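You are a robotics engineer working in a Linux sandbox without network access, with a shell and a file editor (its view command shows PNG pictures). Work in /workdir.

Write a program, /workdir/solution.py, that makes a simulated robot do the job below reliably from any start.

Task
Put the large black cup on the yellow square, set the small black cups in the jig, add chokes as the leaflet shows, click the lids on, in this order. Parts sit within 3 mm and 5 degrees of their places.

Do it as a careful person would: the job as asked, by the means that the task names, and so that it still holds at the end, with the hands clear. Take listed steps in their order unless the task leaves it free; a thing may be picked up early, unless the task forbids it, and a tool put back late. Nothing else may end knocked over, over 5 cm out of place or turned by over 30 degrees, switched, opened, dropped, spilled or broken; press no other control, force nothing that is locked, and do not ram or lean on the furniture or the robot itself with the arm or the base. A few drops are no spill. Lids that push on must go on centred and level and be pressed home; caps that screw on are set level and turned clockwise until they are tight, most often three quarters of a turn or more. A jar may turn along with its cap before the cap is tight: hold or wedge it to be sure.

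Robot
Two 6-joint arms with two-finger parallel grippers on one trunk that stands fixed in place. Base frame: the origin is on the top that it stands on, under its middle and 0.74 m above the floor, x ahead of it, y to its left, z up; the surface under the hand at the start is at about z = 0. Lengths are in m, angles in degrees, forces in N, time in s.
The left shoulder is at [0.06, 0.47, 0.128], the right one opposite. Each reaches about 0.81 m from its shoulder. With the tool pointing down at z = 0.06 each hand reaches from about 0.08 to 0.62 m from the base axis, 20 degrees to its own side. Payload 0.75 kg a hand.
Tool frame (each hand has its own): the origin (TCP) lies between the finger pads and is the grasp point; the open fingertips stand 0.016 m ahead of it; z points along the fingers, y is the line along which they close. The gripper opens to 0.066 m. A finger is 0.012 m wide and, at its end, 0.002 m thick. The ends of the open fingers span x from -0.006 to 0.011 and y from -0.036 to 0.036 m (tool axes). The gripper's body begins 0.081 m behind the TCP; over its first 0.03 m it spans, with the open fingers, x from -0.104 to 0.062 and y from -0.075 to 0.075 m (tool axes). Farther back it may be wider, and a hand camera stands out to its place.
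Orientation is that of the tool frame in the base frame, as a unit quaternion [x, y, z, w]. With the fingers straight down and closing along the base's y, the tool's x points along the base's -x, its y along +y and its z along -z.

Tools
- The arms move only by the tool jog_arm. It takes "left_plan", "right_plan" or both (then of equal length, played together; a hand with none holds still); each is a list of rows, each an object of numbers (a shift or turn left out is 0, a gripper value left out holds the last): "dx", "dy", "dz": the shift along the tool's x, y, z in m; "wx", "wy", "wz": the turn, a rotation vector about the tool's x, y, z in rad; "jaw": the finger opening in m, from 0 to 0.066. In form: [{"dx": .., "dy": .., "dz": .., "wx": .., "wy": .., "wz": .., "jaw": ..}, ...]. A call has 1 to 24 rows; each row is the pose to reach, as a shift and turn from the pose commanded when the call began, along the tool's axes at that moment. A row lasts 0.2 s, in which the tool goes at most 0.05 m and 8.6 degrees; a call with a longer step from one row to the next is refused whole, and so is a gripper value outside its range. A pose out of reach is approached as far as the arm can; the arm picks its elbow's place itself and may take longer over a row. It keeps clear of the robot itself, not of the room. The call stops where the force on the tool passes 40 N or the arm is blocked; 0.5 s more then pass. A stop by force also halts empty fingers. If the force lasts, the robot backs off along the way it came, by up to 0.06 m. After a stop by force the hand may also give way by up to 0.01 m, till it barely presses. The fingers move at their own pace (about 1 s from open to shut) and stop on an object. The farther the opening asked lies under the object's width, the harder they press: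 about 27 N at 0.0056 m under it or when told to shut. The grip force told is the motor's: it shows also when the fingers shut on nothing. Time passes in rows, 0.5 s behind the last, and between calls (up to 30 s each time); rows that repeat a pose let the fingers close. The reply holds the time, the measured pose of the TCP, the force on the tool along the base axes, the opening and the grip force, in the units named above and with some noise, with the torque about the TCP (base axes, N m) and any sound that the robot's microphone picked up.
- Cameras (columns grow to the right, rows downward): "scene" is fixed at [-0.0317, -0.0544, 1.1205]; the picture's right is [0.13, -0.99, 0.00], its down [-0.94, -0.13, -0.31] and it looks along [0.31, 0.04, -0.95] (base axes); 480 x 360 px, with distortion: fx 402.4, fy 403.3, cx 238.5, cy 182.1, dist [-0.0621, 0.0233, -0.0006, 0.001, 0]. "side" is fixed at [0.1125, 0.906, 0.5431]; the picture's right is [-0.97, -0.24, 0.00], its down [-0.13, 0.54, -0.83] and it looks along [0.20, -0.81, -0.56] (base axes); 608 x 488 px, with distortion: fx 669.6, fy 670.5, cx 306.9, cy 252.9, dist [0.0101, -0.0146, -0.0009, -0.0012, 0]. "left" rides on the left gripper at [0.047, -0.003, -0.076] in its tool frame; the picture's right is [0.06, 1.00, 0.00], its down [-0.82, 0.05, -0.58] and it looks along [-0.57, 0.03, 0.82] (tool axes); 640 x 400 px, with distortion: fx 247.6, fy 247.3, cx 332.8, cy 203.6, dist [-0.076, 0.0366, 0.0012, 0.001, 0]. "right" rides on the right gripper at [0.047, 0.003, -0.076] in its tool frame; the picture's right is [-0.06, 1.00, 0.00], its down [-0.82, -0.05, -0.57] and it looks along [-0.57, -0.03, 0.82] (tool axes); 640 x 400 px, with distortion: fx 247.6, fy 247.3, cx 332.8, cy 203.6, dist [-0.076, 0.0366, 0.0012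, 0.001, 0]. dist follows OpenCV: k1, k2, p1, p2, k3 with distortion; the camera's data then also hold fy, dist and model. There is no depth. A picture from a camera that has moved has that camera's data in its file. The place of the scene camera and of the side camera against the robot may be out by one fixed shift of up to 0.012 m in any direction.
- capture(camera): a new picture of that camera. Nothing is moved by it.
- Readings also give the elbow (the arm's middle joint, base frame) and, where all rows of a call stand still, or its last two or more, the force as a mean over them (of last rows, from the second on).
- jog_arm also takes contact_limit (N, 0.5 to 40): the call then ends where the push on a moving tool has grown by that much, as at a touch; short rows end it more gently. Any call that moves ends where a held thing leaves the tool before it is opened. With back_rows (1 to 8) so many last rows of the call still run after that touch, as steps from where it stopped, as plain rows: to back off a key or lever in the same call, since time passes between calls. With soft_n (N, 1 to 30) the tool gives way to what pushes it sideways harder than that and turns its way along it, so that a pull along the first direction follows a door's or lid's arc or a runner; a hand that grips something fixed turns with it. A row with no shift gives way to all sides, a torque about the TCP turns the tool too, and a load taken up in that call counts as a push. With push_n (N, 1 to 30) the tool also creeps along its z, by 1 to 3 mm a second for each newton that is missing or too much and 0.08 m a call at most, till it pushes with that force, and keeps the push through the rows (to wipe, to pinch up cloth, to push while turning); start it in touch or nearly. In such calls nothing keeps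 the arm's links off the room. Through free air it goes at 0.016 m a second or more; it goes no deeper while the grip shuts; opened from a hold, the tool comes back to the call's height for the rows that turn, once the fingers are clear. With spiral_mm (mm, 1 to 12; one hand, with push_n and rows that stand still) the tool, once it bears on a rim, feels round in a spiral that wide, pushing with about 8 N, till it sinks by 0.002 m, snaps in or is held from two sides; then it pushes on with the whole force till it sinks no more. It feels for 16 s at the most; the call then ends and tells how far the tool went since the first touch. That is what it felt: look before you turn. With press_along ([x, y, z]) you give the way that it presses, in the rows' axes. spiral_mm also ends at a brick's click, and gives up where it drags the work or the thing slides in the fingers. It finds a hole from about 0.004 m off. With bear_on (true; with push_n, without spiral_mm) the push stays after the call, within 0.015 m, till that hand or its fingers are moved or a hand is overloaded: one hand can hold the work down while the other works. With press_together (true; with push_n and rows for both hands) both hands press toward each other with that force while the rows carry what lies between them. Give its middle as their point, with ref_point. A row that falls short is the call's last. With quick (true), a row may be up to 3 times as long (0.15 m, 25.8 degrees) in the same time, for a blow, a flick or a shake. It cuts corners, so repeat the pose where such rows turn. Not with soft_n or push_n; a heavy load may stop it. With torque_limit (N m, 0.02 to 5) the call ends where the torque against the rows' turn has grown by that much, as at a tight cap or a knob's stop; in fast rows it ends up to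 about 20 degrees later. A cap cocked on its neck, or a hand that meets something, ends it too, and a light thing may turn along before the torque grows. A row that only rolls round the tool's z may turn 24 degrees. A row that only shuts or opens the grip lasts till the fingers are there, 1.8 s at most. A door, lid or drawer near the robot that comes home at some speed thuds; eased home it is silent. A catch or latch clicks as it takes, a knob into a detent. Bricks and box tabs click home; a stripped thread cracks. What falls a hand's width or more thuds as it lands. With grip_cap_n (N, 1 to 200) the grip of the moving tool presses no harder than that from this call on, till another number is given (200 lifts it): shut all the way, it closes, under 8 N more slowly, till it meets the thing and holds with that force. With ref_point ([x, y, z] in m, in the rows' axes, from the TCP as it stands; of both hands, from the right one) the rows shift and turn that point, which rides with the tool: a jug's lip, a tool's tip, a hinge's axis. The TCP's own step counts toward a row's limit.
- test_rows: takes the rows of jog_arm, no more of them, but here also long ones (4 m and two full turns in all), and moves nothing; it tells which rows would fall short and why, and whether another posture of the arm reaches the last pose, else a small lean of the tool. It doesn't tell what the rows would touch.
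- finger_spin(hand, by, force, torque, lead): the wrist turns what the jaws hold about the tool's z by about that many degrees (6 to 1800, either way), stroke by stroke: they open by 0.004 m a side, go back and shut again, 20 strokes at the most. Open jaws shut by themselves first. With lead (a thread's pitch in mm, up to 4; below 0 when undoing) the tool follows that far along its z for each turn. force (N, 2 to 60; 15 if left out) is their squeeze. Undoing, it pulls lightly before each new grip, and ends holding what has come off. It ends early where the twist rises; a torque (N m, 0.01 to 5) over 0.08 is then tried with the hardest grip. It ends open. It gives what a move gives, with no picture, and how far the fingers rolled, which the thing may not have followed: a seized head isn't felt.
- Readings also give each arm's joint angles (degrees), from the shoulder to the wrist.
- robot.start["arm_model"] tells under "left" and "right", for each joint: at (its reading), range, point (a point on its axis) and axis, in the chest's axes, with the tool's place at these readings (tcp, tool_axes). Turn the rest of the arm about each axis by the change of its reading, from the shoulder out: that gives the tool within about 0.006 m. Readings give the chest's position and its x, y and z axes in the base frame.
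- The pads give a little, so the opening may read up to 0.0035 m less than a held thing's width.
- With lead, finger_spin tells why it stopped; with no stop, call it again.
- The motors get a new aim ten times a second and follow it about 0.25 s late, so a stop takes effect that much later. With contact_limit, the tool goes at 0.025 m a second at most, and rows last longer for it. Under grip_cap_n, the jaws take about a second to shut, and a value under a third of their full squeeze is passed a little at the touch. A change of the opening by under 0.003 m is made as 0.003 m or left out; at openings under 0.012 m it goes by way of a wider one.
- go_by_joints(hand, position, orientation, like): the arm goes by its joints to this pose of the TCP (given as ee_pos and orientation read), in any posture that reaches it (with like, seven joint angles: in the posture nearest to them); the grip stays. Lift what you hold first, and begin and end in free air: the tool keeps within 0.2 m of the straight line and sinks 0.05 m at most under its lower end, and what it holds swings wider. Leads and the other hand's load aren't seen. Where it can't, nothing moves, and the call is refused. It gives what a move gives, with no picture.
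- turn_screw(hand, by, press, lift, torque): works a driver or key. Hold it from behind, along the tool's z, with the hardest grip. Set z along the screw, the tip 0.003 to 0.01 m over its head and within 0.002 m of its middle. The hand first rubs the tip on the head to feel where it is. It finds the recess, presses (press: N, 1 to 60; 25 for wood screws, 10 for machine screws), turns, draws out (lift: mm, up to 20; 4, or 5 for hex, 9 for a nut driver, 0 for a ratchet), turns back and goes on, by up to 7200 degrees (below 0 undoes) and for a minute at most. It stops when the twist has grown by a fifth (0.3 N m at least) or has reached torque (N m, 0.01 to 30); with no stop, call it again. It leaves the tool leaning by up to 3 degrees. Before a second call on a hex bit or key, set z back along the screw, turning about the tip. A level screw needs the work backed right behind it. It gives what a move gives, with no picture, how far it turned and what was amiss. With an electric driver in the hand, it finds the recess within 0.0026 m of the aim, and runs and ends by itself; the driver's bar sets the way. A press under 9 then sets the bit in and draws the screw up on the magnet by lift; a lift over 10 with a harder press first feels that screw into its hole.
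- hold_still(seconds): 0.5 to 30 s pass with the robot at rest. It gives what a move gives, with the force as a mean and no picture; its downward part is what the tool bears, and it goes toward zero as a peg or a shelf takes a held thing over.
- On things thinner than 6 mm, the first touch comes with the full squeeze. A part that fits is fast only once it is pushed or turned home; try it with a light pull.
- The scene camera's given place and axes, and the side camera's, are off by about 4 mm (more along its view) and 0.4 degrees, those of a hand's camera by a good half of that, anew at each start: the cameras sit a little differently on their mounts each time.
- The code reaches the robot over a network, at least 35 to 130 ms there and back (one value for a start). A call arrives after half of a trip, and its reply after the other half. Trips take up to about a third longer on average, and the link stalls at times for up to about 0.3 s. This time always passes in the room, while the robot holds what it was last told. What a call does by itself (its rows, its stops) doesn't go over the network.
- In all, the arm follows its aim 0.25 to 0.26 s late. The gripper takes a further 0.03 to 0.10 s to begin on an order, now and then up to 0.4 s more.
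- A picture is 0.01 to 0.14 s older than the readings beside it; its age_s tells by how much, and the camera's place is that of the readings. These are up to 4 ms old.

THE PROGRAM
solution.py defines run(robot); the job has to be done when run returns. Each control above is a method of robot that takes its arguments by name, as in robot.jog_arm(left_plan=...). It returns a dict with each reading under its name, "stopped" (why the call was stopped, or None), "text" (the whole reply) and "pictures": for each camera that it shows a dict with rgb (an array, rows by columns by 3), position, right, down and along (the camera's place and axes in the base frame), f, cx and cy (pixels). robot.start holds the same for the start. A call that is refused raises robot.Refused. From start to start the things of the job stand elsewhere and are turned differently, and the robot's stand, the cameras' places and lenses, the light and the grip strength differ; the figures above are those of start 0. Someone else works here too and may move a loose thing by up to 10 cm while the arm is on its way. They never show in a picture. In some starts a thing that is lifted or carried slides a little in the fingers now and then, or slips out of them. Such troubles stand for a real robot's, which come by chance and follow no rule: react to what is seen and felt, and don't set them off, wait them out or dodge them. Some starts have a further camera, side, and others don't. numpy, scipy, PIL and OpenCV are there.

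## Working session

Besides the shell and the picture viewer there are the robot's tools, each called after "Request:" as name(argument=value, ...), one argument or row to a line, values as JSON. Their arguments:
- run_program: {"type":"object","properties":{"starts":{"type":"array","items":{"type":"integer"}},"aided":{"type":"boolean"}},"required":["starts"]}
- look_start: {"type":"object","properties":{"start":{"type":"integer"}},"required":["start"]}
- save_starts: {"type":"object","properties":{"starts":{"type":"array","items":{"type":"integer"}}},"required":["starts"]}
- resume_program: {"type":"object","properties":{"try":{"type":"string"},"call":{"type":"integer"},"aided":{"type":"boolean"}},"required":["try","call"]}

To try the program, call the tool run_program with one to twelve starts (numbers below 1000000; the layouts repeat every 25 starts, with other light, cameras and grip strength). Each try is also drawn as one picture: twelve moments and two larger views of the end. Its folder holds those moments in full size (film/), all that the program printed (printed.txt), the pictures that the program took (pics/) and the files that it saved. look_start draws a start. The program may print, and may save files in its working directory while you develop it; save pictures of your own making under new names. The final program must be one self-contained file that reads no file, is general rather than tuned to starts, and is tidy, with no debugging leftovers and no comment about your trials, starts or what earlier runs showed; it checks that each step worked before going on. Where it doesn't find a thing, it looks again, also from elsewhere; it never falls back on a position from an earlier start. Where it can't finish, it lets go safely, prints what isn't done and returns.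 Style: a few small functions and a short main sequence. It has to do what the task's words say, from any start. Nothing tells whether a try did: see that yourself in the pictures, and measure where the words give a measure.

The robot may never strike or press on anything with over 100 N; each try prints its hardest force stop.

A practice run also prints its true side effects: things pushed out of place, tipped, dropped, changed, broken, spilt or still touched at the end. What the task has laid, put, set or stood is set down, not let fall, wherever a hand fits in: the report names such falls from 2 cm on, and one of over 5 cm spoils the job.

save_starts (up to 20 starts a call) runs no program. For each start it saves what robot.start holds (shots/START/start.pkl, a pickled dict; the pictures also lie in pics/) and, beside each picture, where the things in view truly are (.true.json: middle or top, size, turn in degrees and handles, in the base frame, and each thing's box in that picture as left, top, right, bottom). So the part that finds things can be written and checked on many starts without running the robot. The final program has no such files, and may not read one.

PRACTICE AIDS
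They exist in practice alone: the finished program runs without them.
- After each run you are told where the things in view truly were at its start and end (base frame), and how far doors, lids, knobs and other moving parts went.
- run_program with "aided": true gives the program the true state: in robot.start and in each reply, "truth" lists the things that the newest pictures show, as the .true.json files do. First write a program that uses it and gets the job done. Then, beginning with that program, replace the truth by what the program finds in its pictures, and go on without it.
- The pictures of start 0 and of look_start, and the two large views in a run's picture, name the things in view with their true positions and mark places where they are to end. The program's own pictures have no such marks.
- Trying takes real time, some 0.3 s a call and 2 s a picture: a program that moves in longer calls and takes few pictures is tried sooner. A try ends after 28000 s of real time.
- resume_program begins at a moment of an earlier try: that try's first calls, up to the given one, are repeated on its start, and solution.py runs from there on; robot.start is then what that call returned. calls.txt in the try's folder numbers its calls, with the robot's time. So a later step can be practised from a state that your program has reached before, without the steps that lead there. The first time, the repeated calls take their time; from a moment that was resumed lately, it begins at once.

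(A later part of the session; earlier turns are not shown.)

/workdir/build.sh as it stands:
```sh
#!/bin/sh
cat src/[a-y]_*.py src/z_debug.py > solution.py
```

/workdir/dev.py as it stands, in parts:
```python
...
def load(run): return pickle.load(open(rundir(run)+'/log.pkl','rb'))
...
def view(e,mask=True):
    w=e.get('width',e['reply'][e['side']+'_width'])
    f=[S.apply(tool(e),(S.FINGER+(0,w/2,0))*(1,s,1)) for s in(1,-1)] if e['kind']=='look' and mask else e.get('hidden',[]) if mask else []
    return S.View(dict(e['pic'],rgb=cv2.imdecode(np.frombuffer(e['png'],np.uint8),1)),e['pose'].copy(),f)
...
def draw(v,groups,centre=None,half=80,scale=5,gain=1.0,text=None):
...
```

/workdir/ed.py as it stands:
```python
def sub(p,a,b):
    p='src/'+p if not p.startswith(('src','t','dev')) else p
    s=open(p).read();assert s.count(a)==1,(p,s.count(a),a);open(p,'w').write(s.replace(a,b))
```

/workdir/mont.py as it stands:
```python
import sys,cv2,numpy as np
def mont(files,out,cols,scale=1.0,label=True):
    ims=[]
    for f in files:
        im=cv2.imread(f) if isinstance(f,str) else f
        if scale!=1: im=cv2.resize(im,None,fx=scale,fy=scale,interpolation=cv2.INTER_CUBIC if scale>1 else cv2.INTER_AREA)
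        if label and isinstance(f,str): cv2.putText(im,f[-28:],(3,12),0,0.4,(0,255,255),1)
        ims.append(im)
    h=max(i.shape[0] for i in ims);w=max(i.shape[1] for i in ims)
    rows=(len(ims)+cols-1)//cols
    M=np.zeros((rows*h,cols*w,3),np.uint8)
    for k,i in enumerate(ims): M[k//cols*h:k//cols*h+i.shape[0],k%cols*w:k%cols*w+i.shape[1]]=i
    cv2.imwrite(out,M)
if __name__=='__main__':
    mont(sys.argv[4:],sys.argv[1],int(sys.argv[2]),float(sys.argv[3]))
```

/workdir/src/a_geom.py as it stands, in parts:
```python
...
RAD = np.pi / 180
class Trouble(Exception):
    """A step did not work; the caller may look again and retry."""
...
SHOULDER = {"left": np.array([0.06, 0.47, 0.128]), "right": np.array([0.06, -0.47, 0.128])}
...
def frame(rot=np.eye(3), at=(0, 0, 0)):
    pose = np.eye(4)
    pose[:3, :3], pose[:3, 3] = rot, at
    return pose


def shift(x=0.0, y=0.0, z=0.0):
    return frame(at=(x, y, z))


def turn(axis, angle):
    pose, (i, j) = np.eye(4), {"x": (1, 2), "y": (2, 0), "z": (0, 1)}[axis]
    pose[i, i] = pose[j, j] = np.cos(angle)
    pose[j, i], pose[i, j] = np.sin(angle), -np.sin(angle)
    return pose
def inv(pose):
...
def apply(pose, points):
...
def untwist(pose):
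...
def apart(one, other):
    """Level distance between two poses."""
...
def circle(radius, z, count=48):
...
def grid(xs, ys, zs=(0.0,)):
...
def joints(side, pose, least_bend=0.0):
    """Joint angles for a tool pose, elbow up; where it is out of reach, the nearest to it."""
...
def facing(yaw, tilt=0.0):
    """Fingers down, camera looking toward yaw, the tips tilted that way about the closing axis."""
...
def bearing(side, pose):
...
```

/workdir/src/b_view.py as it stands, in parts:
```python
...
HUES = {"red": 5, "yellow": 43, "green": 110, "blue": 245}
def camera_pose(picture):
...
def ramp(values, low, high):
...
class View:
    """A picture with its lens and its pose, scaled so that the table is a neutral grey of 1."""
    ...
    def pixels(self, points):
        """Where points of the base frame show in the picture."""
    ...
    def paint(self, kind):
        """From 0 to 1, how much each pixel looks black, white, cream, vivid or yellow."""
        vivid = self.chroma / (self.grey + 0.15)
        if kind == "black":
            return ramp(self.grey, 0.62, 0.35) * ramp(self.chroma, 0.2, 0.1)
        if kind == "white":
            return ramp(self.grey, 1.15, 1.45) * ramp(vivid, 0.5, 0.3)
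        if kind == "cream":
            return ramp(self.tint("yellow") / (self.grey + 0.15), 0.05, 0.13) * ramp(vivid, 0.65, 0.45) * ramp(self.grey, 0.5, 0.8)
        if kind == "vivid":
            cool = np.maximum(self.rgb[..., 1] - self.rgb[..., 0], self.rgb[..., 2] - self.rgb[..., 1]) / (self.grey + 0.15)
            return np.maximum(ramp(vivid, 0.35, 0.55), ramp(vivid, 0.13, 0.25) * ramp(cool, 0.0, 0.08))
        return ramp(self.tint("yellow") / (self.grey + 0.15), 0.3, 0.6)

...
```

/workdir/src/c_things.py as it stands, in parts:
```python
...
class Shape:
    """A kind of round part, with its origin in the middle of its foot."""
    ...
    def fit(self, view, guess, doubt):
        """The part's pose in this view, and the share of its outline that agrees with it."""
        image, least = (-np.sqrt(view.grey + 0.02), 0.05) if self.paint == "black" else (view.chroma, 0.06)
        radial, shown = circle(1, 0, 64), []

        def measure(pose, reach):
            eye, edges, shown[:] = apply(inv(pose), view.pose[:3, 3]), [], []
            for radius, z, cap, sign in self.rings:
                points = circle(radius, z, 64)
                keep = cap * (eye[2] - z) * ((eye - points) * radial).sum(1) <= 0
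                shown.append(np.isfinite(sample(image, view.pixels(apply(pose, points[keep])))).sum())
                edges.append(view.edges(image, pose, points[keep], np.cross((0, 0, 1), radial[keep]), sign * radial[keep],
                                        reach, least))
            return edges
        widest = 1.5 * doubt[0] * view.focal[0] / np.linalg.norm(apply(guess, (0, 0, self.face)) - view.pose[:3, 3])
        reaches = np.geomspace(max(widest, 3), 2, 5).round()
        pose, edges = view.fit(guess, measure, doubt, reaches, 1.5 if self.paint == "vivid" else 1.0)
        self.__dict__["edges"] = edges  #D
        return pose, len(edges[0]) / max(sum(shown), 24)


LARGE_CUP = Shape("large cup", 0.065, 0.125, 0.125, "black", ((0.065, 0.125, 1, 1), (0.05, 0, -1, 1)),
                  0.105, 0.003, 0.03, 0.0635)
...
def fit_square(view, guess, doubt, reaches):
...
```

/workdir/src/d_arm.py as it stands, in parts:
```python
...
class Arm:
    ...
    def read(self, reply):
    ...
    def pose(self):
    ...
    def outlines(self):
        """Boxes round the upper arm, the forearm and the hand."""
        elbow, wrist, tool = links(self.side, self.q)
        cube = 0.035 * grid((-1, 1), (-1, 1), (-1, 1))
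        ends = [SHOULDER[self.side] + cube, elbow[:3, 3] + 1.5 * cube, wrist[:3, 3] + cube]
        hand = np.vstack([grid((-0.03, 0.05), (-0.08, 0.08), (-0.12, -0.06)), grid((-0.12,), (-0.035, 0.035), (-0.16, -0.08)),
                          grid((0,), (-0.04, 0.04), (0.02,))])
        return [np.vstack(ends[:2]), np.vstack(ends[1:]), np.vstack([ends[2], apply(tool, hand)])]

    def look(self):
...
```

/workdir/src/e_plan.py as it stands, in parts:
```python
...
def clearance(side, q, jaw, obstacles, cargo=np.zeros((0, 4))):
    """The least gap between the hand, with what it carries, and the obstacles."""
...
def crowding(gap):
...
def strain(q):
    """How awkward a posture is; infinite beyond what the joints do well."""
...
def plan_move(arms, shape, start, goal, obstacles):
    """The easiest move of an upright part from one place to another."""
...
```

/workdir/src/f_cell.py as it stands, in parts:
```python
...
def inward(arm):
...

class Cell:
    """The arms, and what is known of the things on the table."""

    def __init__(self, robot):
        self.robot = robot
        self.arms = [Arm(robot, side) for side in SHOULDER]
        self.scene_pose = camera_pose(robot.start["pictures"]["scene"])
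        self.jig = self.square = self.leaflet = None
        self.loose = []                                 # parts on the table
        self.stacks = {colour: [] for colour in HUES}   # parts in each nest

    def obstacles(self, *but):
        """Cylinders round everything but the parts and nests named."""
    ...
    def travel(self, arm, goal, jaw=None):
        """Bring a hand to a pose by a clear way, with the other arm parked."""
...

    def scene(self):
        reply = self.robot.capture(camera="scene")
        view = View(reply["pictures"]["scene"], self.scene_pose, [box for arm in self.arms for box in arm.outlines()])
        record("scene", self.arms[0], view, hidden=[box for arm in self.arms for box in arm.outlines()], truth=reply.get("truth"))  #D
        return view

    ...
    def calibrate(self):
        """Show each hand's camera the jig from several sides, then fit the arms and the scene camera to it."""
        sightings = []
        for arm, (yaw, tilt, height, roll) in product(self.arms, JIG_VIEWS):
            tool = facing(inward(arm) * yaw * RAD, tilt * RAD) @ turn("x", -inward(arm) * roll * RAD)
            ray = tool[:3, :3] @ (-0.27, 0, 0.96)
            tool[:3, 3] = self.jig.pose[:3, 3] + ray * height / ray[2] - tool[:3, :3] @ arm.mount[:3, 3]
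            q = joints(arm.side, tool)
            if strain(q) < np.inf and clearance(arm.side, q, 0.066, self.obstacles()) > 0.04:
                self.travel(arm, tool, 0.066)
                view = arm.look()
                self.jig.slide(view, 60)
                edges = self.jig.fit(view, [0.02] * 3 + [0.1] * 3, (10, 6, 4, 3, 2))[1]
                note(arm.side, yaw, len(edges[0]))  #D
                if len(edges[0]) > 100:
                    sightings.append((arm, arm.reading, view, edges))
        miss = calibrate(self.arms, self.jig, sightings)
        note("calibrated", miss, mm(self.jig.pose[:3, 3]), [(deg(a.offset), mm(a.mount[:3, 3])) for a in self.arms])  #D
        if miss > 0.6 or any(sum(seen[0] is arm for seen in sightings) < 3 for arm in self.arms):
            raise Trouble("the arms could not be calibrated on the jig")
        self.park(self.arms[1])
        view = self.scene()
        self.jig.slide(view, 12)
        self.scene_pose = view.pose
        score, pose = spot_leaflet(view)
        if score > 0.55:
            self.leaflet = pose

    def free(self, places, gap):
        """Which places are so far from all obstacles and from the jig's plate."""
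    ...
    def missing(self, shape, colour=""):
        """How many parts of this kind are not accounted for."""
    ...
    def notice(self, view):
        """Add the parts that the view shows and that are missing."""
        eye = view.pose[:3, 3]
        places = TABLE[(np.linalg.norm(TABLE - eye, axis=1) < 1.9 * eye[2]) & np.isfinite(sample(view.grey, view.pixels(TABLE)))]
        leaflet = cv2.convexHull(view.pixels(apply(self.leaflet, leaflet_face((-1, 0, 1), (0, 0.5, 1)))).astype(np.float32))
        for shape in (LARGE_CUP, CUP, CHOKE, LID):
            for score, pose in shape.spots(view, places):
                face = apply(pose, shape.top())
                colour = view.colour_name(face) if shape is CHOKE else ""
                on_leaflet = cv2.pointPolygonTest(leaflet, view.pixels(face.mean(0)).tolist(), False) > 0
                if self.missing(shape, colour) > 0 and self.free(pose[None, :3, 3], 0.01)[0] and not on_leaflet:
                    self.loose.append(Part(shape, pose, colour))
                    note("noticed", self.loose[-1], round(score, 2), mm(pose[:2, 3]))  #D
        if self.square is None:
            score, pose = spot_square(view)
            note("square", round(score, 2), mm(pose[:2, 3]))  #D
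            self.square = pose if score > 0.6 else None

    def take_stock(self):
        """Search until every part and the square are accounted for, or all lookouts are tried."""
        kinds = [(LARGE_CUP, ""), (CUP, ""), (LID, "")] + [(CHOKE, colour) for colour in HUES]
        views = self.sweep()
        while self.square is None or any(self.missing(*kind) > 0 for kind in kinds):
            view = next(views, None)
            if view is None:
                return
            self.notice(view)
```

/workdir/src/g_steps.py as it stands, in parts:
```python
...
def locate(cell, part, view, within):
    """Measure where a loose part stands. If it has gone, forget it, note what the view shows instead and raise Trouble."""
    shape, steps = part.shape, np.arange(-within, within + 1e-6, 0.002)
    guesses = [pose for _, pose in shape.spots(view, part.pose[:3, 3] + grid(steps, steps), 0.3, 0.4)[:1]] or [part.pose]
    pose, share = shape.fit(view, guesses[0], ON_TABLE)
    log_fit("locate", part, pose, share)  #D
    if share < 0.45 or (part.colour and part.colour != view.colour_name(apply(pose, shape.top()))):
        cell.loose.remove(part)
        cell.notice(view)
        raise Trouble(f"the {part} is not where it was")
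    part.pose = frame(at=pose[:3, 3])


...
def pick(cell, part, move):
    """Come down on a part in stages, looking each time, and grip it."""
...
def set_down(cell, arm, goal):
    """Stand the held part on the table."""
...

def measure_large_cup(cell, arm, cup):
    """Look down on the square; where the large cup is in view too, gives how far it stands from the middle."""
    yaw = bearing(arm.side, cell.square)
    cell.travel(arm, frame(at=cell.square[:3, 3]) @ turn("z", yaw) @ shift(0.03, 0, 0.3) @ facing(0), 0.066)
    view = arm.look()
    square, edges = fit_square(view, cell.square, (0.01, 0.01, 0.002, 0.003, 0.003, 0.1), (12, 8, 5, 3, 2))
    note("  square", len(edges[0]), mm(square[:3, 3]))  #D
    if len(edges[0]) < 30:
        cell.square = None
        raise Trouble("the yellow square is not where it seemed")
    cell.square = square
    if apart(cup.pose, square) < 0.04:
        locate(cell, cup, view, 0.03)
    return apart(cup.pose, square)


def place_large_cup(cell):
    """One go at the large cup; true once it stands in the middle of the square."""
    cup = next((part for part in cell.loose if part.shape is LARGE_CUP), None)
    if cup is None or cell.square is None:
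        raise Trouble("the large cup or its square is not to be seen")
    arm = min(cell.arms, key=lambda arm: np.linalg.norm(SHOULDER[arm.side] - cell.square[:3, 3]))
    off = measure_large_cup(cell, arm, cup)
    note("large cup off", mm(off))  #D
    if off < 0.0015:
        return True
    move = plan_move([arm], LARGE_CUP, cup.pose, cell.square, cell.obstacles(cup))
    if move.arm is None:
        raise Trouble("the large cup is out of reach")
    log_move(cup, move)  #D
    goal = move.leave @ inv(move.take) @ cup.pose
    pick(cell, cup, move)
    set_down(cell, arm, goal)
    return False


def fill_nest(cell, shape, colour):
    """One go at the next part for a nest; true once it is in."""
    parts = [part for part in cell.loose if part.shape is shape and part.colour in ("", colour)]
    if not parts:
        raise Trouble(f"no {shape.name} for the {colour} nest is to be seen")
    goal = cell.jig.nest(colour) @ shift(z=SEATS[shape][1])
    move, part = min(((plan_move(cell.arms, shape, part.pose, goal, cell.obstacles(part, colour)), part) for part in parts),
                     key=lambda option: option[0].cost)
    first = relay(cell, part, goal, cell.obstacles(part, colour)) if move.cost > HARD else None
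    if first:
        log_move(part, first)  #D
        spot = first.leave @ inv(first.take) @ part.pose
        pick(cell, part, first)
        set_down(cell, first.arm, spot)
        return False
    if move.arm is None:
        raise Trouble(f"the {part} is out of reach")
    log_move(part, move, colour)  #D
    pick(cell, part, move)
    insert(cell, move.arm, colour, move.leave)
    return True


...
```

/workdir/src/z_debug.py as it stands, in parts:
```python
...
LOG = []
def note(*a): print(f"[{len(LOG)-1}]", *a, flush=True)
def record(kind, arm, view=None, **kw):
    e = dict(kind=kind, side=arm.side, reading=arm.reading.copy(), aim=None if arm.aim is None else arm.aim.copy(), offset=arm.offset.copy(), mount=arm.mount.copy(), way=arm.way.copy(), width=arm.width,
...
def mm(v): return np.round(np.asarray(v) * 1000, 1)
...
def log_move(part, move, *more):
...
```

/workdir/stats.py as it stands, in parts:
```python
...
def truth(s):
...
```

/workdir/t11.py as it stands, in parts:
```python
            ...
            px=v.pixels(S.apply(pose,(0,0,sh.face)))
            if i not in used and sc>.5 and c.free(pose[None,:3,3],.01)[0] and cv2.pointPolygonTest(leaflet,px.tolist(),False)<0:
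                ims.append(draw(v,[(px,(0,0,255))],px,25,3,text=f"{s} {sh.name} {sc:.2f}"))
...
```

View /workdir/v/a.png

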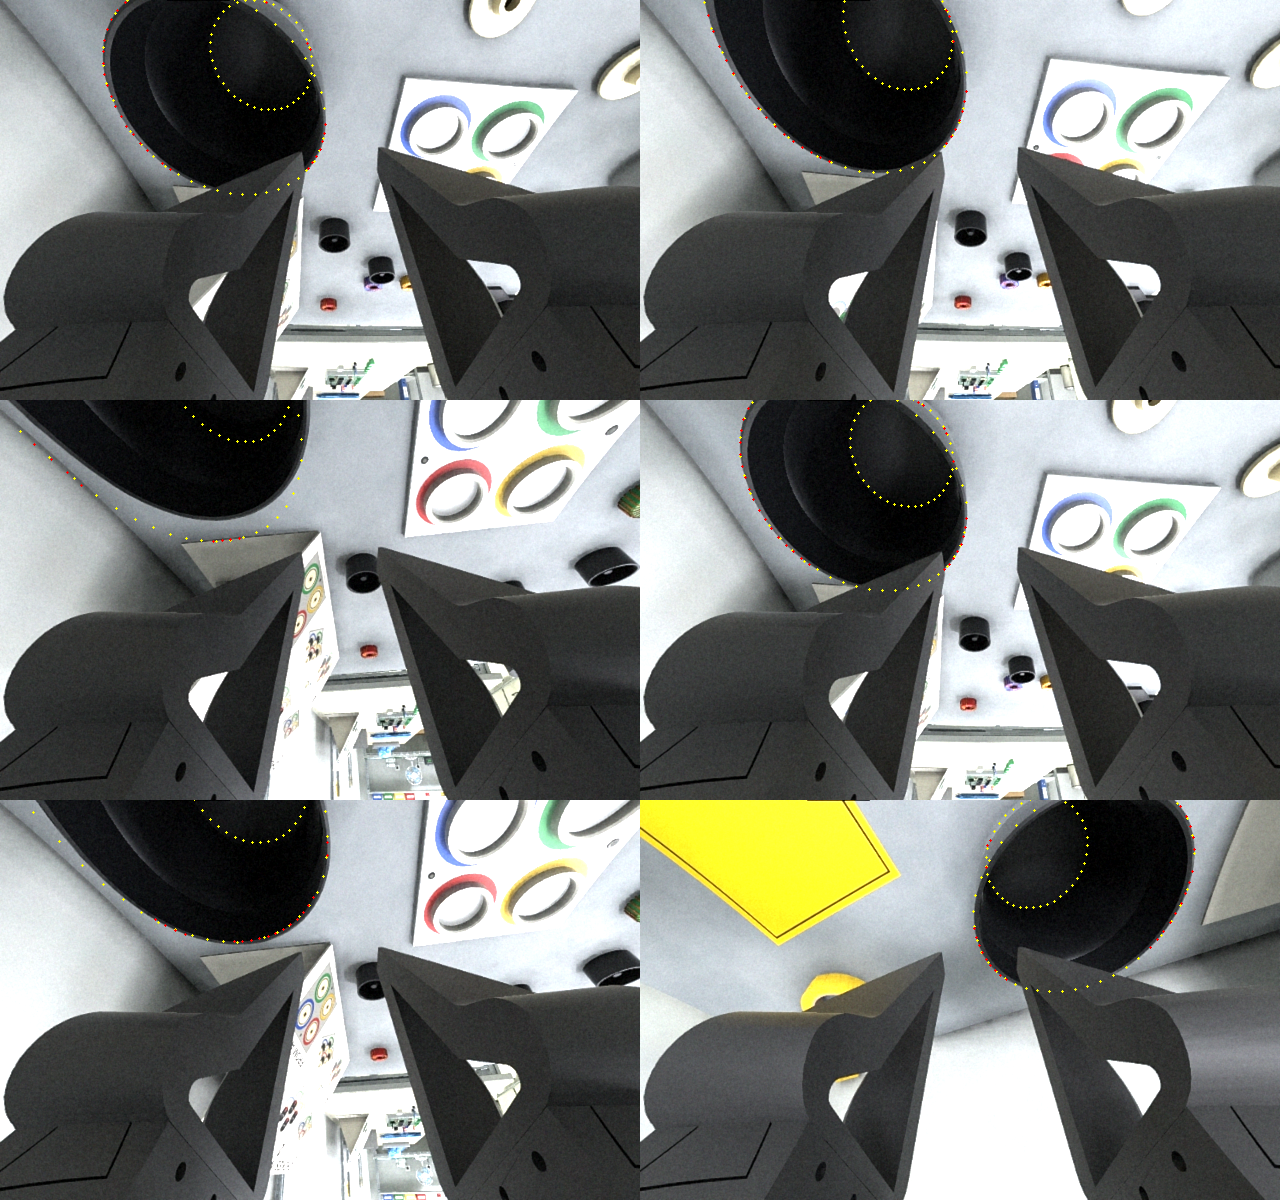

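```bash
cd /workdir; cat > t13.py <<'EOF'
from dev import *
from stats import truth
L=load('runs/009_start2');ims=[]
e=L[44];v=view(e);t=[t for t in e['truth'] if t['name']=='large black cup'][0];print(t)
P=S.frame(at=np.r_[t['centre'][:2],0])
rings=[(0.065,.125),(0.05,0),(0.04,0),(0.065,.1)]
ims.append(draw(v,[(v.pixels(S.apply(P,S.circle(r,z,60))),(0,255,255)) for r,z in rings],(220,90),120,2.5,gain=2.2))
e=L[41];v=view(e)
ims.append(draw(v,[(v.pixels(S.apply(P,S.circle(r,z,30))),(0,255,255)) for r,z in rings],v.pixels(t['centre']),60,5,gain=2.2))
for s in (0,2,5,7,9,11,14):
    st=pickle.load(open(f'shots/{s}/start.pkl','rb'))
    if 'side' not in st['pictures']: continue
    p=st['pictures']['side'];v=S.View(p,S.camera_pose(p));t=[t for t in truth(s) if t['name']=='large black cup'][0];P=S.frame(at=np.r_[t['centre'][:2],0])
    ims.append(draw(v,[(v.pixels(S.apply(P,S.circle(r,z,20))),(0,255,255)) for r,z in rings],v.pixels(t['centre']),60,5,gain=1.8,text=str(s)))
mont(ims[:6],'v/a.png',3)
EOF
python t13.py
```

```text
{'name': 'large black cup', 'centre': [0.536, -0.105, 0.063], 'size': [0.13, 0.13, 0.125], 'yaw': 41.0, 'tilt': 0, 'foot_top_z': [0.0, 0.125]}
```

View /workdir/v/a.png

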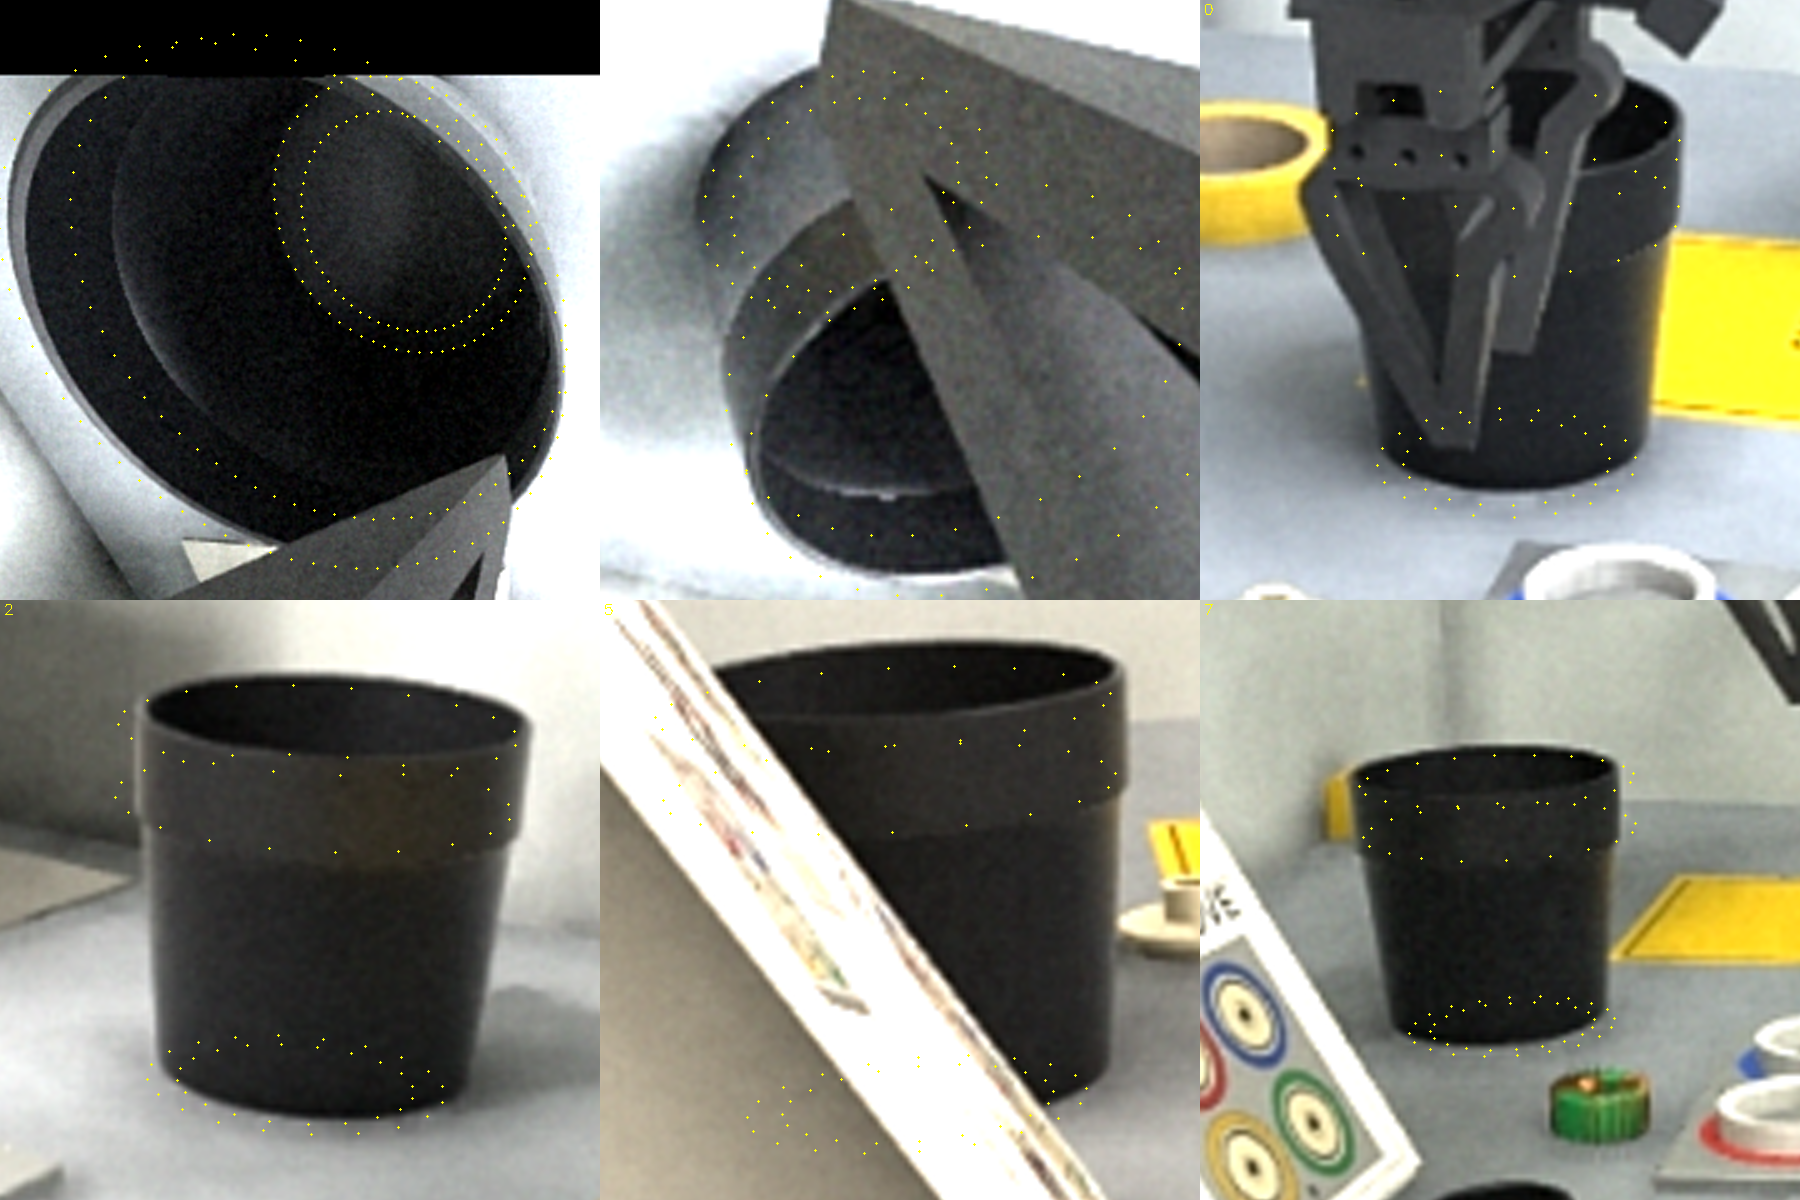

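```bash
cd /workdir; cat > /tmp/p.py <<'EOF'
from ed import sub
sub('c_things.py','''LARGE_CUP = Shape("large cup", 0.065, 0.125, 0.125, "black", ((0.065, 0.125, 1, 1), (0.05, 0, -1, 1)),''','''LARGE_CUP = Shape("large cup", 0.065, 0.125, 0.125, "pitch", ((0.0637, 0.125, 0, 1), (0.052, 0, -1, 1)),''')
sub('c_things.py','''if self.paint == "black" else''','''if self.paint in ("black", "pitch") else''')
sub('b_view.py','''        if kind == "white":''','''        if kind == "pitch":
            return ramp(self.grey, 0.42, 0.25) * ramp(self.chroma, 0.2, 0.1)
        if kind == "white":''')
sub('b_view.py','looks black, white','looks black, pitch black, white')
sub('d_arm.py','''"""Boxes round the upper arm, the forearm and the hand."""''','''"""Boxes round the foot, the upper arm, the forearm and the hand."""''')
sub('d_arm.py','''        return [np.vstack(ends[:2]),''','''        foot = np.vstack([circle(0.105, -0.125, 8), circle(0.06, 0, 8), grid((-0.2,), (-0.07, 0.07), (-0.125, -0.06))])
        return [SHOULDER[self.side] + foot, np.vstack(ends[:2]),''')
sub('f_cell.py','''class Cell:''','''def eye_on(arm, place, height, tool):
    """The tool pose, turned like tool, whose camera looks at a place from this height, clear of the fingers."""
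    ray = tool[:3, :3] @ (-0.27, 0, 0.96)
    return frame(tool[:3, :3], place[:3, 3] + ray * height / ray[2] - tool[:3, :3] @ arm.mount[:3, 3])


class Cell:''')
sub('f_cell.py','''            tool = facing(inward(arm) * yaw * RAD, tilt * RAD) @ turn("x", -inward(arm) * roll * RAD)
            ray = tool[:3, :3] @ (-0.27, 0, 0.96)
            tool[:3, 3] = self.jig.pose[:3, 3] + ray * height / ray[2] - tool[:3, :3] @ arm.mount[:3, 3]
''','''            tool = facing(inward(arm) * yaw * RAD, tilt * RAD) @ turn("x", -inward(arm) * roll * RAD)
            tool = eye_on(arm, self.jig.pose, height, tool)
''')
sub('f_cell.py','''    def scene(self):''','''    def look_at(self, arm, place, height):
        """A view of a place from a hand's camera, as steep as the arm allows."""
        obstacles, options = self.obstacles(), []
        for aside, tilt in product(np.arange(-60, 61, 20), np.arange(0, 61, 10)):
            tool = eye_on(arm, place, height, facing(bearing(arm.side, place) + aside * RAD, tilt * RAD))
            q = joints(arm.side, tool)
            options.append((strain(q) + crowding(clearance(arm.side, q, 0.066, obstacles) - 0.015) + (tilt / 25)**2, tool))
        self.travel(arm, min(options, key=lambda option: option[0])[1], 0.066)
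        return arm.look()

    def scene(self):''')
sub('f_cell.py','''        self.stacks = {colour: [] for colour in HUES}   # parts in each nest
''','''        self.stacks = {colour: [] for colour in HUES}   # parts in each nest
        self.ghosts = []                                # parts that a close look did not confirm
''')
sub('f_cell.py','''                if self.missing(shape, colour) > 0 and self.free(pose[None, :3, 3], 0.01)[0] and not on_leaflet:''','''                ghost = any(part.shape is shape and apart(part.pose, pose) < 0.02 for part in self.ghosts)
                clear = self.free(pose[None, :3, 3], 0.45 * shape.radius)[0]
                if self.missing(shape, colour) > 0 and clear and not ghost and not on_leaflet:''')
sub('f_cell.py','''            if view is None:
                return
''','''            if view is None:
                self.ghosts = []
                return
''')
sub('g_steps.py','''        cell.loose.remove(part)
        cell.notice(view)
''','''        cell.loose.remove(part)
        cell.ghosts.append(part)
        cell.notice(view)
''')
s=open('src/g_steps.py').read()
a=s.index('def measure_large_cup');b=s.index('def fill_nest')
s=s[:a]+'''def measure_large_cup(cell, arm, cup):
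    """The way from the large cup to the middle of the square; both from one picture, once they are close."""
    view = cell.look_at(arm, cell.square, 0.36)
    square, edges = fit_square(view, cell.square, (0.01, 0.01, 0.002, 0.003, 0.003, 0.1), (12, 8, 5, 3, 2))
    LOG[-1]["square"] = square  #D
    note("  square", len(edges[0]), mm(square[:3, 3]))  #D
    if len(edges[0]) < 30:
        cell.square = None
        raise Trouble("the yellow square is not where it seemed")
    cell.square = frame(at=(*square[:2, 3], 0)) @ turn("z", untwist(square)[5])
    if apart(cup.pose, square) > 0.04:
        view = cell.look_at(arm, cup.pose @ shift(z=LARGE_CUP.height), 0.22)
    locate(cell, cup, view, 0.04)
    return (square - cup.pose)[:2, 3]


def place_large_cup(cell):
    """One go at the large cup; true once it stands in the middle of the square."""
    cup = next((part for part in cell.loose if part.shape is LARGE_CUP), None)
    if cup is None or cell.square is None:
        raise Trouble("the large cup or its square is not to be seen")
    arm = min(cell.arms, key=lambda arm: np.linalg.norm(SHOULDER[arm.side] - cell.square[:3, 3]))
    way = measure_large_cup(cell, arm, cup)
    note("large cup off", mm(way))  #D
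    if np.linalg.norm(way) < 0.0015:
        return True
    move = plan_move([arm], LARGE_CUP, cup.pose, cell.square, cell.obstacles(cup))
    if move.arm is None:
        raise Trouble("the large cup is out of reach")
    log_move(cup, move)  #D
    pick(cell, cup, move)
    set_down(cell, arm, shift(*way) @ cup.pose @ frame((move.leave @ inv(move.take))[:3, :3]))
    return False


'''+s[b:]
open('src/g_steps.py','w').write(s)
sub('t11.py',"c.free(pose[None,:3,3],.01)[0]","c.free(pose[None,:3,3],.45*sh.radius)[0]")
EOF
python /tmp/p.py 2>&1 || PYTHONPATH=. python /tmp/p.py; ./build.sh; python t11.py; python t10.py | awk '{print}' | cut -c1-200 | head -45
```

```text
small black cup 93 [0.5304 0.7326 0.9465 0.9806] [ 4.3  8.6 12.1]
yellow choke 20 [0.949  0.9544 0.983  0.9904] [4.3 7.7 8.1]
green choke 21 [0.8182 0.8301 0.8695 0.926 ] [ 3.2  6.7 10. ]
cream lid 100 [0.5622 0.7313 0.887  0.9361] [3.8 6.4 8.5]
red choke 25 [0.8889 0.918  0.9824 0.9952] [4.1 8.8 9.4]
large black cup 17 [0.75  0.837 1.    1.   ] [3.1 6.4 7. ]
blue choke 15 [0.9208 0.9367 0.9682 0.9794] [3.6 6.2 7.6]
0    jig 0.9239093462626139 [295. -45.   6.] ['green', 'blue', 'yellow', 'red'] leaf 0.88 [-3.5 22.3] 1.0 sq 0.52 [-1.  0.] 0.0 1.2s
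1    jig 0.9857980410257975 [295.  35.   6.] ['green', 'blue', 'yellow', 'red'] leaf 0.79 [-12.5  -3.3] -1.0 sq 0.53 [ -1. -10.] 0.0 1.2s
2    jig 0.8732180595397949 [300.   0.   6.] ['green', 'blue', 'yellow', 'red'] leaf 0.88 [8.4 8.9] 3.0 sq 0.50 [-6.  0.] -10.0 1.1s
3    jig 0.8250799973805746 [300.  90.   6.] ['green', 'blue', 'yellow', 'red'] leaf 0.78 [-8.5  1.7] -1.0 sq 0.70 [  9. -10.] 0.0 1.2s
4    jig 0.8125276565551758 [295.   5.   6.] ['green', 'blue', 'yellow', 'red'] leaf 0.78 [11.3  3.7] -4.0 sq 0.54 [4. 5.] 0.0 1.2s
5    jig 0.9436546961466471 [300.  15.   6.] ['green', 'blue', 'yellow', 'red'] leaf 0.86 [ 8.8 17.8] -3.0 sq 0.76 [ 9. 15.] 0.0 1.3s
6    jig 0.9532883961995443 [ 285. -110.    6.] ['green', 'blue', 'yellow', 'red'] leaf 0.96 [-23.6  -0.9] 1.0 sq 0.68 [-11. -15.] 0.0 1.2s
7    jig 0.5693411032358805 [300.  35.   6.] ['green', 'blue', 'yellow', 'red'] leaf 0.86 [ -5.  -15.1] -2.0 sq 0.78 [ -1. -10.] 0.0 1.2s
8    jig 0.87152099609375 [320.  -5.   6.] ['green', 'blue', 'yellow', 'red'] leaf 0.88 [ 30.5 -13.3] -1.0 sq 0.60 [ 19. -10.] 0.0 1.1s
9    jig 0.712644894917806 [295. -15.   6.] ['green', 'blue', 'yellow', 'red'] leaf 0.91 [-1.6 -5.4] -2.0 sq 0.94 [ -1. -20.] 0.0 1.2s
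10    jig 0.9945645332336426 [295.   5.   6.] ['green', 'blue', 'yellow', 'red'] leaf 0.78 [3.3 1.7] 0.0 sq 0.91 [-1. -5.] 0.0 1.2s
11    jig 0.8940683205922445 [315.   0.   6.] ['green', 'blue', 'yellow', 'red'] leaf 0.85 [26.5 -4.7] 1.0 sq 0.50 [14. -5.] 0.0 1.2s
12    jig 0.8429808616638184 [310. -95.   6.] ['green', 'blue', 'yellow', 'red'] leaf 0.99 [17.1 14.4] -1.0 sq 0.63 [29.  5.] 0.0 1.1s
13    jig 0.8201808134714762 [ 305. -110.    6.] ['green', 'blue', 'yellow', 'red'] leaf 0.93 [14.  -3.9] 2.0 sq 0.35 [ -6. -35.] 0.0 1.1s
14    jig 1.0 [285.   0.   6.] ['green', 'blue', 'yellow', 'red'] leaf 0.84 [-10.5  17. ] 0.0 sq 0.46 [-16.  -5.] 0.0 1.1s
15    jig 0.9996130466461182 [300.   0.   6.] ['green', 'blue', 'yellow', 'red'] leaf 0.71 [-8.6 -2.6] 2.0 sq 0.53 [  4. -10.] 0.0 1.3s
16    jig 0.6690152486165365 [295.  -5.   6.] ['green', 'blue', 'yellow', 'red'] leaf 0.89 [-5.6 -3.1] -1.0 sq 0.98 [-1. -5.] 0.0 1.3s
17    jig 0.6498412688573202 [305.  -5.   6.] ['green', 'blue', 'yellow', 'red'] leaf 0.86 [-0.5  0. ] 0.0 sq 0.92 [  4. -10.] 0.0 1.2s
18    jig 0.8628466924031576 [310. 100.   6.] ['green', 'blue', 'yellow', 'red'] leaf 1.00 [9.1 9.6] 1.0 sq 0.94 [14.  0.] 0.0 1.2s
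19    jig 0.8752683798472086 [310.  55.   6.] ['green', 'blue', 'yellow', 'red'] leaf 0.76 [7.4 1.6] 2.0 sq 0.55 [14.  5.] 0.0 1.2s
20    jig 0.8827923933664957 [ 290. -110.    6.] ['green', 'blue', 'yellow', 'red'] leaf 0.91 [-14.7  -5.3] 0.0 sq 0.69 [-11. -15.] 0.0 1.2s
21    jig 0.7271294593811035 [300. 105.   6.] ['green', 'blue', 'yellow', 'red'] leaf 0.83 [3.5 3. ] -4.0 sq 0.80 [9. 5.] 0.0 1.3s
22    jig 0.25698453187942505 [ 350. -295.    6.] ['yellow', 'blue'] leaf 0.81 [-22.6   6.4] -2.0 sq 0.94 [-16. -10.] 0.0 1.2s
23    jig 0.7790527670178563 [ 305. -100.    6.] ['green', 'blue', 'yellow', 'red'] leaf 0.90 [ 3.4 14.4] -2.0 sq 0.89 [4. 0.] 0.0 1.1s
24    jig 0.7687322298685709 [310.  95.   6.] ['green', 'blue', 'yellow', 'red'] leaf 0.76 [-1.5 10.7] -1.0 sq 0.65 [-1.  0.] 0.0 1.1s
25    jig 0.9373335838317871 [300. -55.   6.] ['green', 'blue', 'yellow', 'red'] leaf 0.97 [11.5 -2.7] 1.0 sq 0.72 [  9. -25.] 0.0 1.2s
26    jig 0.9849208196004232 [315.  50.   6.] ['green', 'blue', 'yellow', 'red'] leaf 0.97 [17.5 11.7] -1.0 sq 0.59 [ 9. -5.] 0.0 1.3s
27    jig 1.0 [295. -10.   6.] ['green', 'blue', 'yellow', 'red'] leaf 0.82 [-6.7  7.3] 0.0 sq 0.45 [-16.  -5.] 0.0 1.1s
28    jig 0.5335584084192911 [305. 100.   6.] ['green', 'blue', 'yellow', 'red'] leaf 0.94 [6.5 5.7] 3.0 sq 0.85 [9. 5.] 0.0 1.1s
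29    jig 0.7273648221977056 [305.  10.   6.] ['green', 'blue', 'yellow', 'red'] leaf 0.92 [11.3 13.7] 0.0 sq 0.60 [19.  5.] 0.0 1.2s
30    jig 0.7467288970947266 [300.  15.   6.] ['green', 'blue', 'yellow', 'red'] leaf 0.84 [ 8.8 11.8] -3.0 sq 0.84 [-1. 10.] 0.0 1.2s
31    jig 0.8678019841512045 [290. -90.   6.] ['green', 'blue', 'yellow', 'red'] leaf 1.00 [-8.6 19.1] 1.0 sq 0.98 [-11.  15.] 0.0 1.2s
32    jig 0.8136312166849772 [290.  65.   6.] ['green', 'blue', 'yellow', 'red'] leaf 0.81 [-5.  24.9] 2.0 sq 0.90 [-11.  15.] 0.0 1.3s
33    jig 0.9970691998799642 [300.   5.   6.] ['green', 'blue', 'yellow', 'red'] leaf 0.76 [0.5 1.7] -1.0 sq 0.65 [9. 0.] 0.0 1.2s
34    jig 0.843359629313151 [295.   0.   6.] ['green', 'blue', 'yellow', 'red'] leaf 0.87 [-1.6 14.6] -2.0 sq 0.90 [-6.  0.] 0.0 1.2s
35    jig 0.8822316328684489 [325.  -5.   6.] ['green', 'blue', 'yellow', 'red'] leaf 0.83 [18.3  6.7] 0.0 sq 0.99 [29. -5.] 0.0 1.3s
36    jig 0.9293046792348226 [305.  -5.   6.] ['green', 'blue', 'yellow', 'red'] leaf 0.79 [11.5 20.3] -3.0 sq 0.75 [-6.  0.] 0.0 1.2s
37    jig 0.592439316958189 [305. -85.   6.] ['green', 'blue', 'yellow', 'red'] leaf 0.92 [ 2.1 80.4] -1.0 sq 0.68 [ 9. 25.] 0.0 1.1s
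38    jig 0.9581117630004883 [ 310. -100.    6.] ['green', 'blue', 'yellow', 'red'] leaf 0.78 [14.  11.1] 2.0 sq 0.70 [ 9. -5.] 0.0 1.2s
39    jig 0.8570645650227865 [300.  15.   6.] ['green', 'blue', 'yellow', 'red'] leaf 0.80 [ 4.5 32. ] 0.0 sq 0.68 [ 9. 15.] 0.0 1.2s
```

View /workdir/v/a.png

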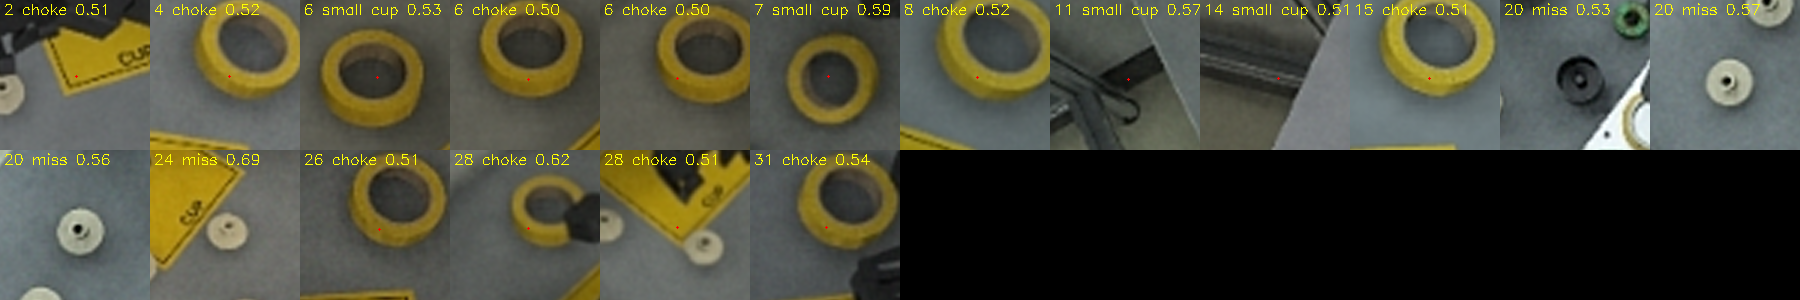

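```bash
cd /workdir; python - <<'EOF'
from ed import sub
sub('z_debug.py','''def note(*a): print(f"[{len(LOG)-1}]", *a, flush=True)''','''def note(*a):
    with open('notes.txt', 'a') as f: print(f"[{len(LOG)-1}]", *a, file=f)''')
EOF
./build.sh
```

```text
(no output)
```

Request:
run_program(
  starts=[2,3],
  aided=true,
)

```text
start 2: the program ran to its end; ended at 609 s after 292 calls; force stops 0; side effects: none; picture: runs/010_start2/film.png
truly, at the start (base frame, m): large black cup middle [0.536, -0.105, 0.063], turned 41.0 degrees; yellow square top [0.396, -0.33, 0.0], turned -90.0 degrees; small black cup middle [0.346, 0.264, 0.018], turned 95.0 degrees; red choke middle [0.444, 0.458, 0.011], turned 81.0 degrees; small black cup middle [0.083, 0.194, 0.018], turned -61.0 degrees; blue choke middle [0.349, 0.336, 0.011], turned 21.0 degrees; small black cup middle [0.193, 0.254, 0.018], turned 95.0 degrees; yellow choke middle [0.266, 0.331, 0.011], turned -119.0 degrees; small black cup middle [0.448, 0.152, 0.018], turned 81.0 degrees; green choke middle [0.116, 0.08, 0.011], turned 114.0 degrees; cream lid middle [0.139, -0.208, 0.012], turned 162.0 degrees; cream lid middle [0.162, -0.117, 0.012], turned 126.0 degrees; cream lid middle [0.265, -0.423, 0.012], turned 101.0 degrees; cream lid middle [0.325, -0.166, 0.012], turned -154.0 degrees; leaflet middle [0.608, 0.281, 0.133], turned -93.0 degrees
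truly, at the end (base frame, m): large black cup middle [0.536, -0.105, 0.063], turned 41.0 degrees; yellow square top [0.396, -0.33, 0.0], turned -90.0 degrees; small black cup middle [0.346, 0.264, 0.018], turned 95.0 degrees; red choke middle [0.444, 0.458, 0.011], turned 81.0 degrees; small black cup middle [0.083, 0.194, 0.018], turned -61.0 degrees; blue choke middle [0.349, 0.336, 0.011], turned 21.0 degrees; small black cup middle [0.193, 0.254, 0.018], turned 95.0 degrees; yellow choke middle [0.266, 0.331, 0.011], turned -119.0 degrees; small black cup middle [0.448, 0.152, 0.018], turned 81.0 degrees; green choke middle [0.116, 0.08, 0.011], turned 114.0 degrees; cream lid middle [0.139, -0.208, 0.012], turned 162.0 degrees; cream lid middle [0.162, -0.117, 0.012], turned 126.0 degrees; cream lid middle [0.265, -0.423, 0.012], turned 101.0 degrees; cream lid middle [0.325, -0.166, 0.012], turned -154.0 degrees; leaflet middle [0.608, 0.281, 0.133], turned -93.0 degrees
Not done: the large cup is not where it was

start 3: the program ran to its end; ended at 542 s after 262 calls; force stops 0; side effects: none; picture: runs/010_start3/film.png
truly, at the start (base frame, m): large black cup middle [0.636, -0.009, 0.063], turned 175.0 degrees; yellow square top [0.396, -0.23, 0.0], turned -90.0 degrees; small black cup middle [0.444, 0.241, 0.018], turned 34.0 degrees; red choke middle [0.287, 0.417, 0.011], turned -163.0 degrees; small black cup middle [0.225, 0.273, 0.018], turned -61.0 degrees; blue choke middle [0.443, 0.376, 0.011], turned 173.0 degrees; small black cup middle [0.341, 0.28, 0.018], turned -100.0 degrees; yellow choke middle [0.156, 0.614, 0.011], turned -121.0 degrees; small black cup middle [0.059, 0.199, 0.018], turned -136.0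 degrees; green choke middle [0.406, 0.561, 0.011], turned 109.0 degrees; cream lid middle [0.508, -0.145, 0.012], turned -144.0 degrees; cream lid middle [0.403, -0.084, 0.012], turned -136.0 degrees; cream lid middle [0.28, -0.152, 0.012], turned 125.0 degrees; cream lid middle [0.148, -0.196, 0.012], turned 130.0 degrees; leaflet middle [0.61, 0.365, 0.133], turned -89.0 degrees; masking tape middle [0.606, -0.32, 0.013], turned -90.0 degrees
truly, at the end (base frame, m): large black cup middle [0.635, -0.008, 0.063], turned 176.0 degrees; yellow square top [0.396, -0.23, 0.0], turned -90.0 degrees; small black cup middle [0.444, 0.241, 0.018], turned 34.0 degrees; red choke middle [0.287, 0.417, 0.011], turned -163.0 degrees; small black cup middle [0.225, 0.273, 0.018], turned -61.0 degrees; blue choke middle [0.443, 0.376, 0.011], turned 173.0 degrees; small black cup middle [0.341, 0.28, 0.018], turned -100.0 degrees; yellow choke middle [0.156, 0.614, 0.011], turned -121.0 degrees; small black cup middle [0.059, 0.199, 0.018], turned -136.0 degrees; green choke middle [0.406, 0.561, 0.011], turned 109.0 degrees; cream lid middle [0.508, -0.145, 0.012], turned -144.0 degrees; cream lid middle [0.403, -0.084, 0.012], turned -136.0 degrees; cream lid middle [0.28, -0.152, 0.012], turned 125.0 degrees; cream lid middle [0.148, -0.196, 0.012], turned 130.0 degrees; masking tape middle [0.606, -0.32, 0.013], turned -90.0 degrees; leaflet middle [0.61, 0.365, 0.133], turned -89.0 degrees
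Not done: the large cup is not where it was
```

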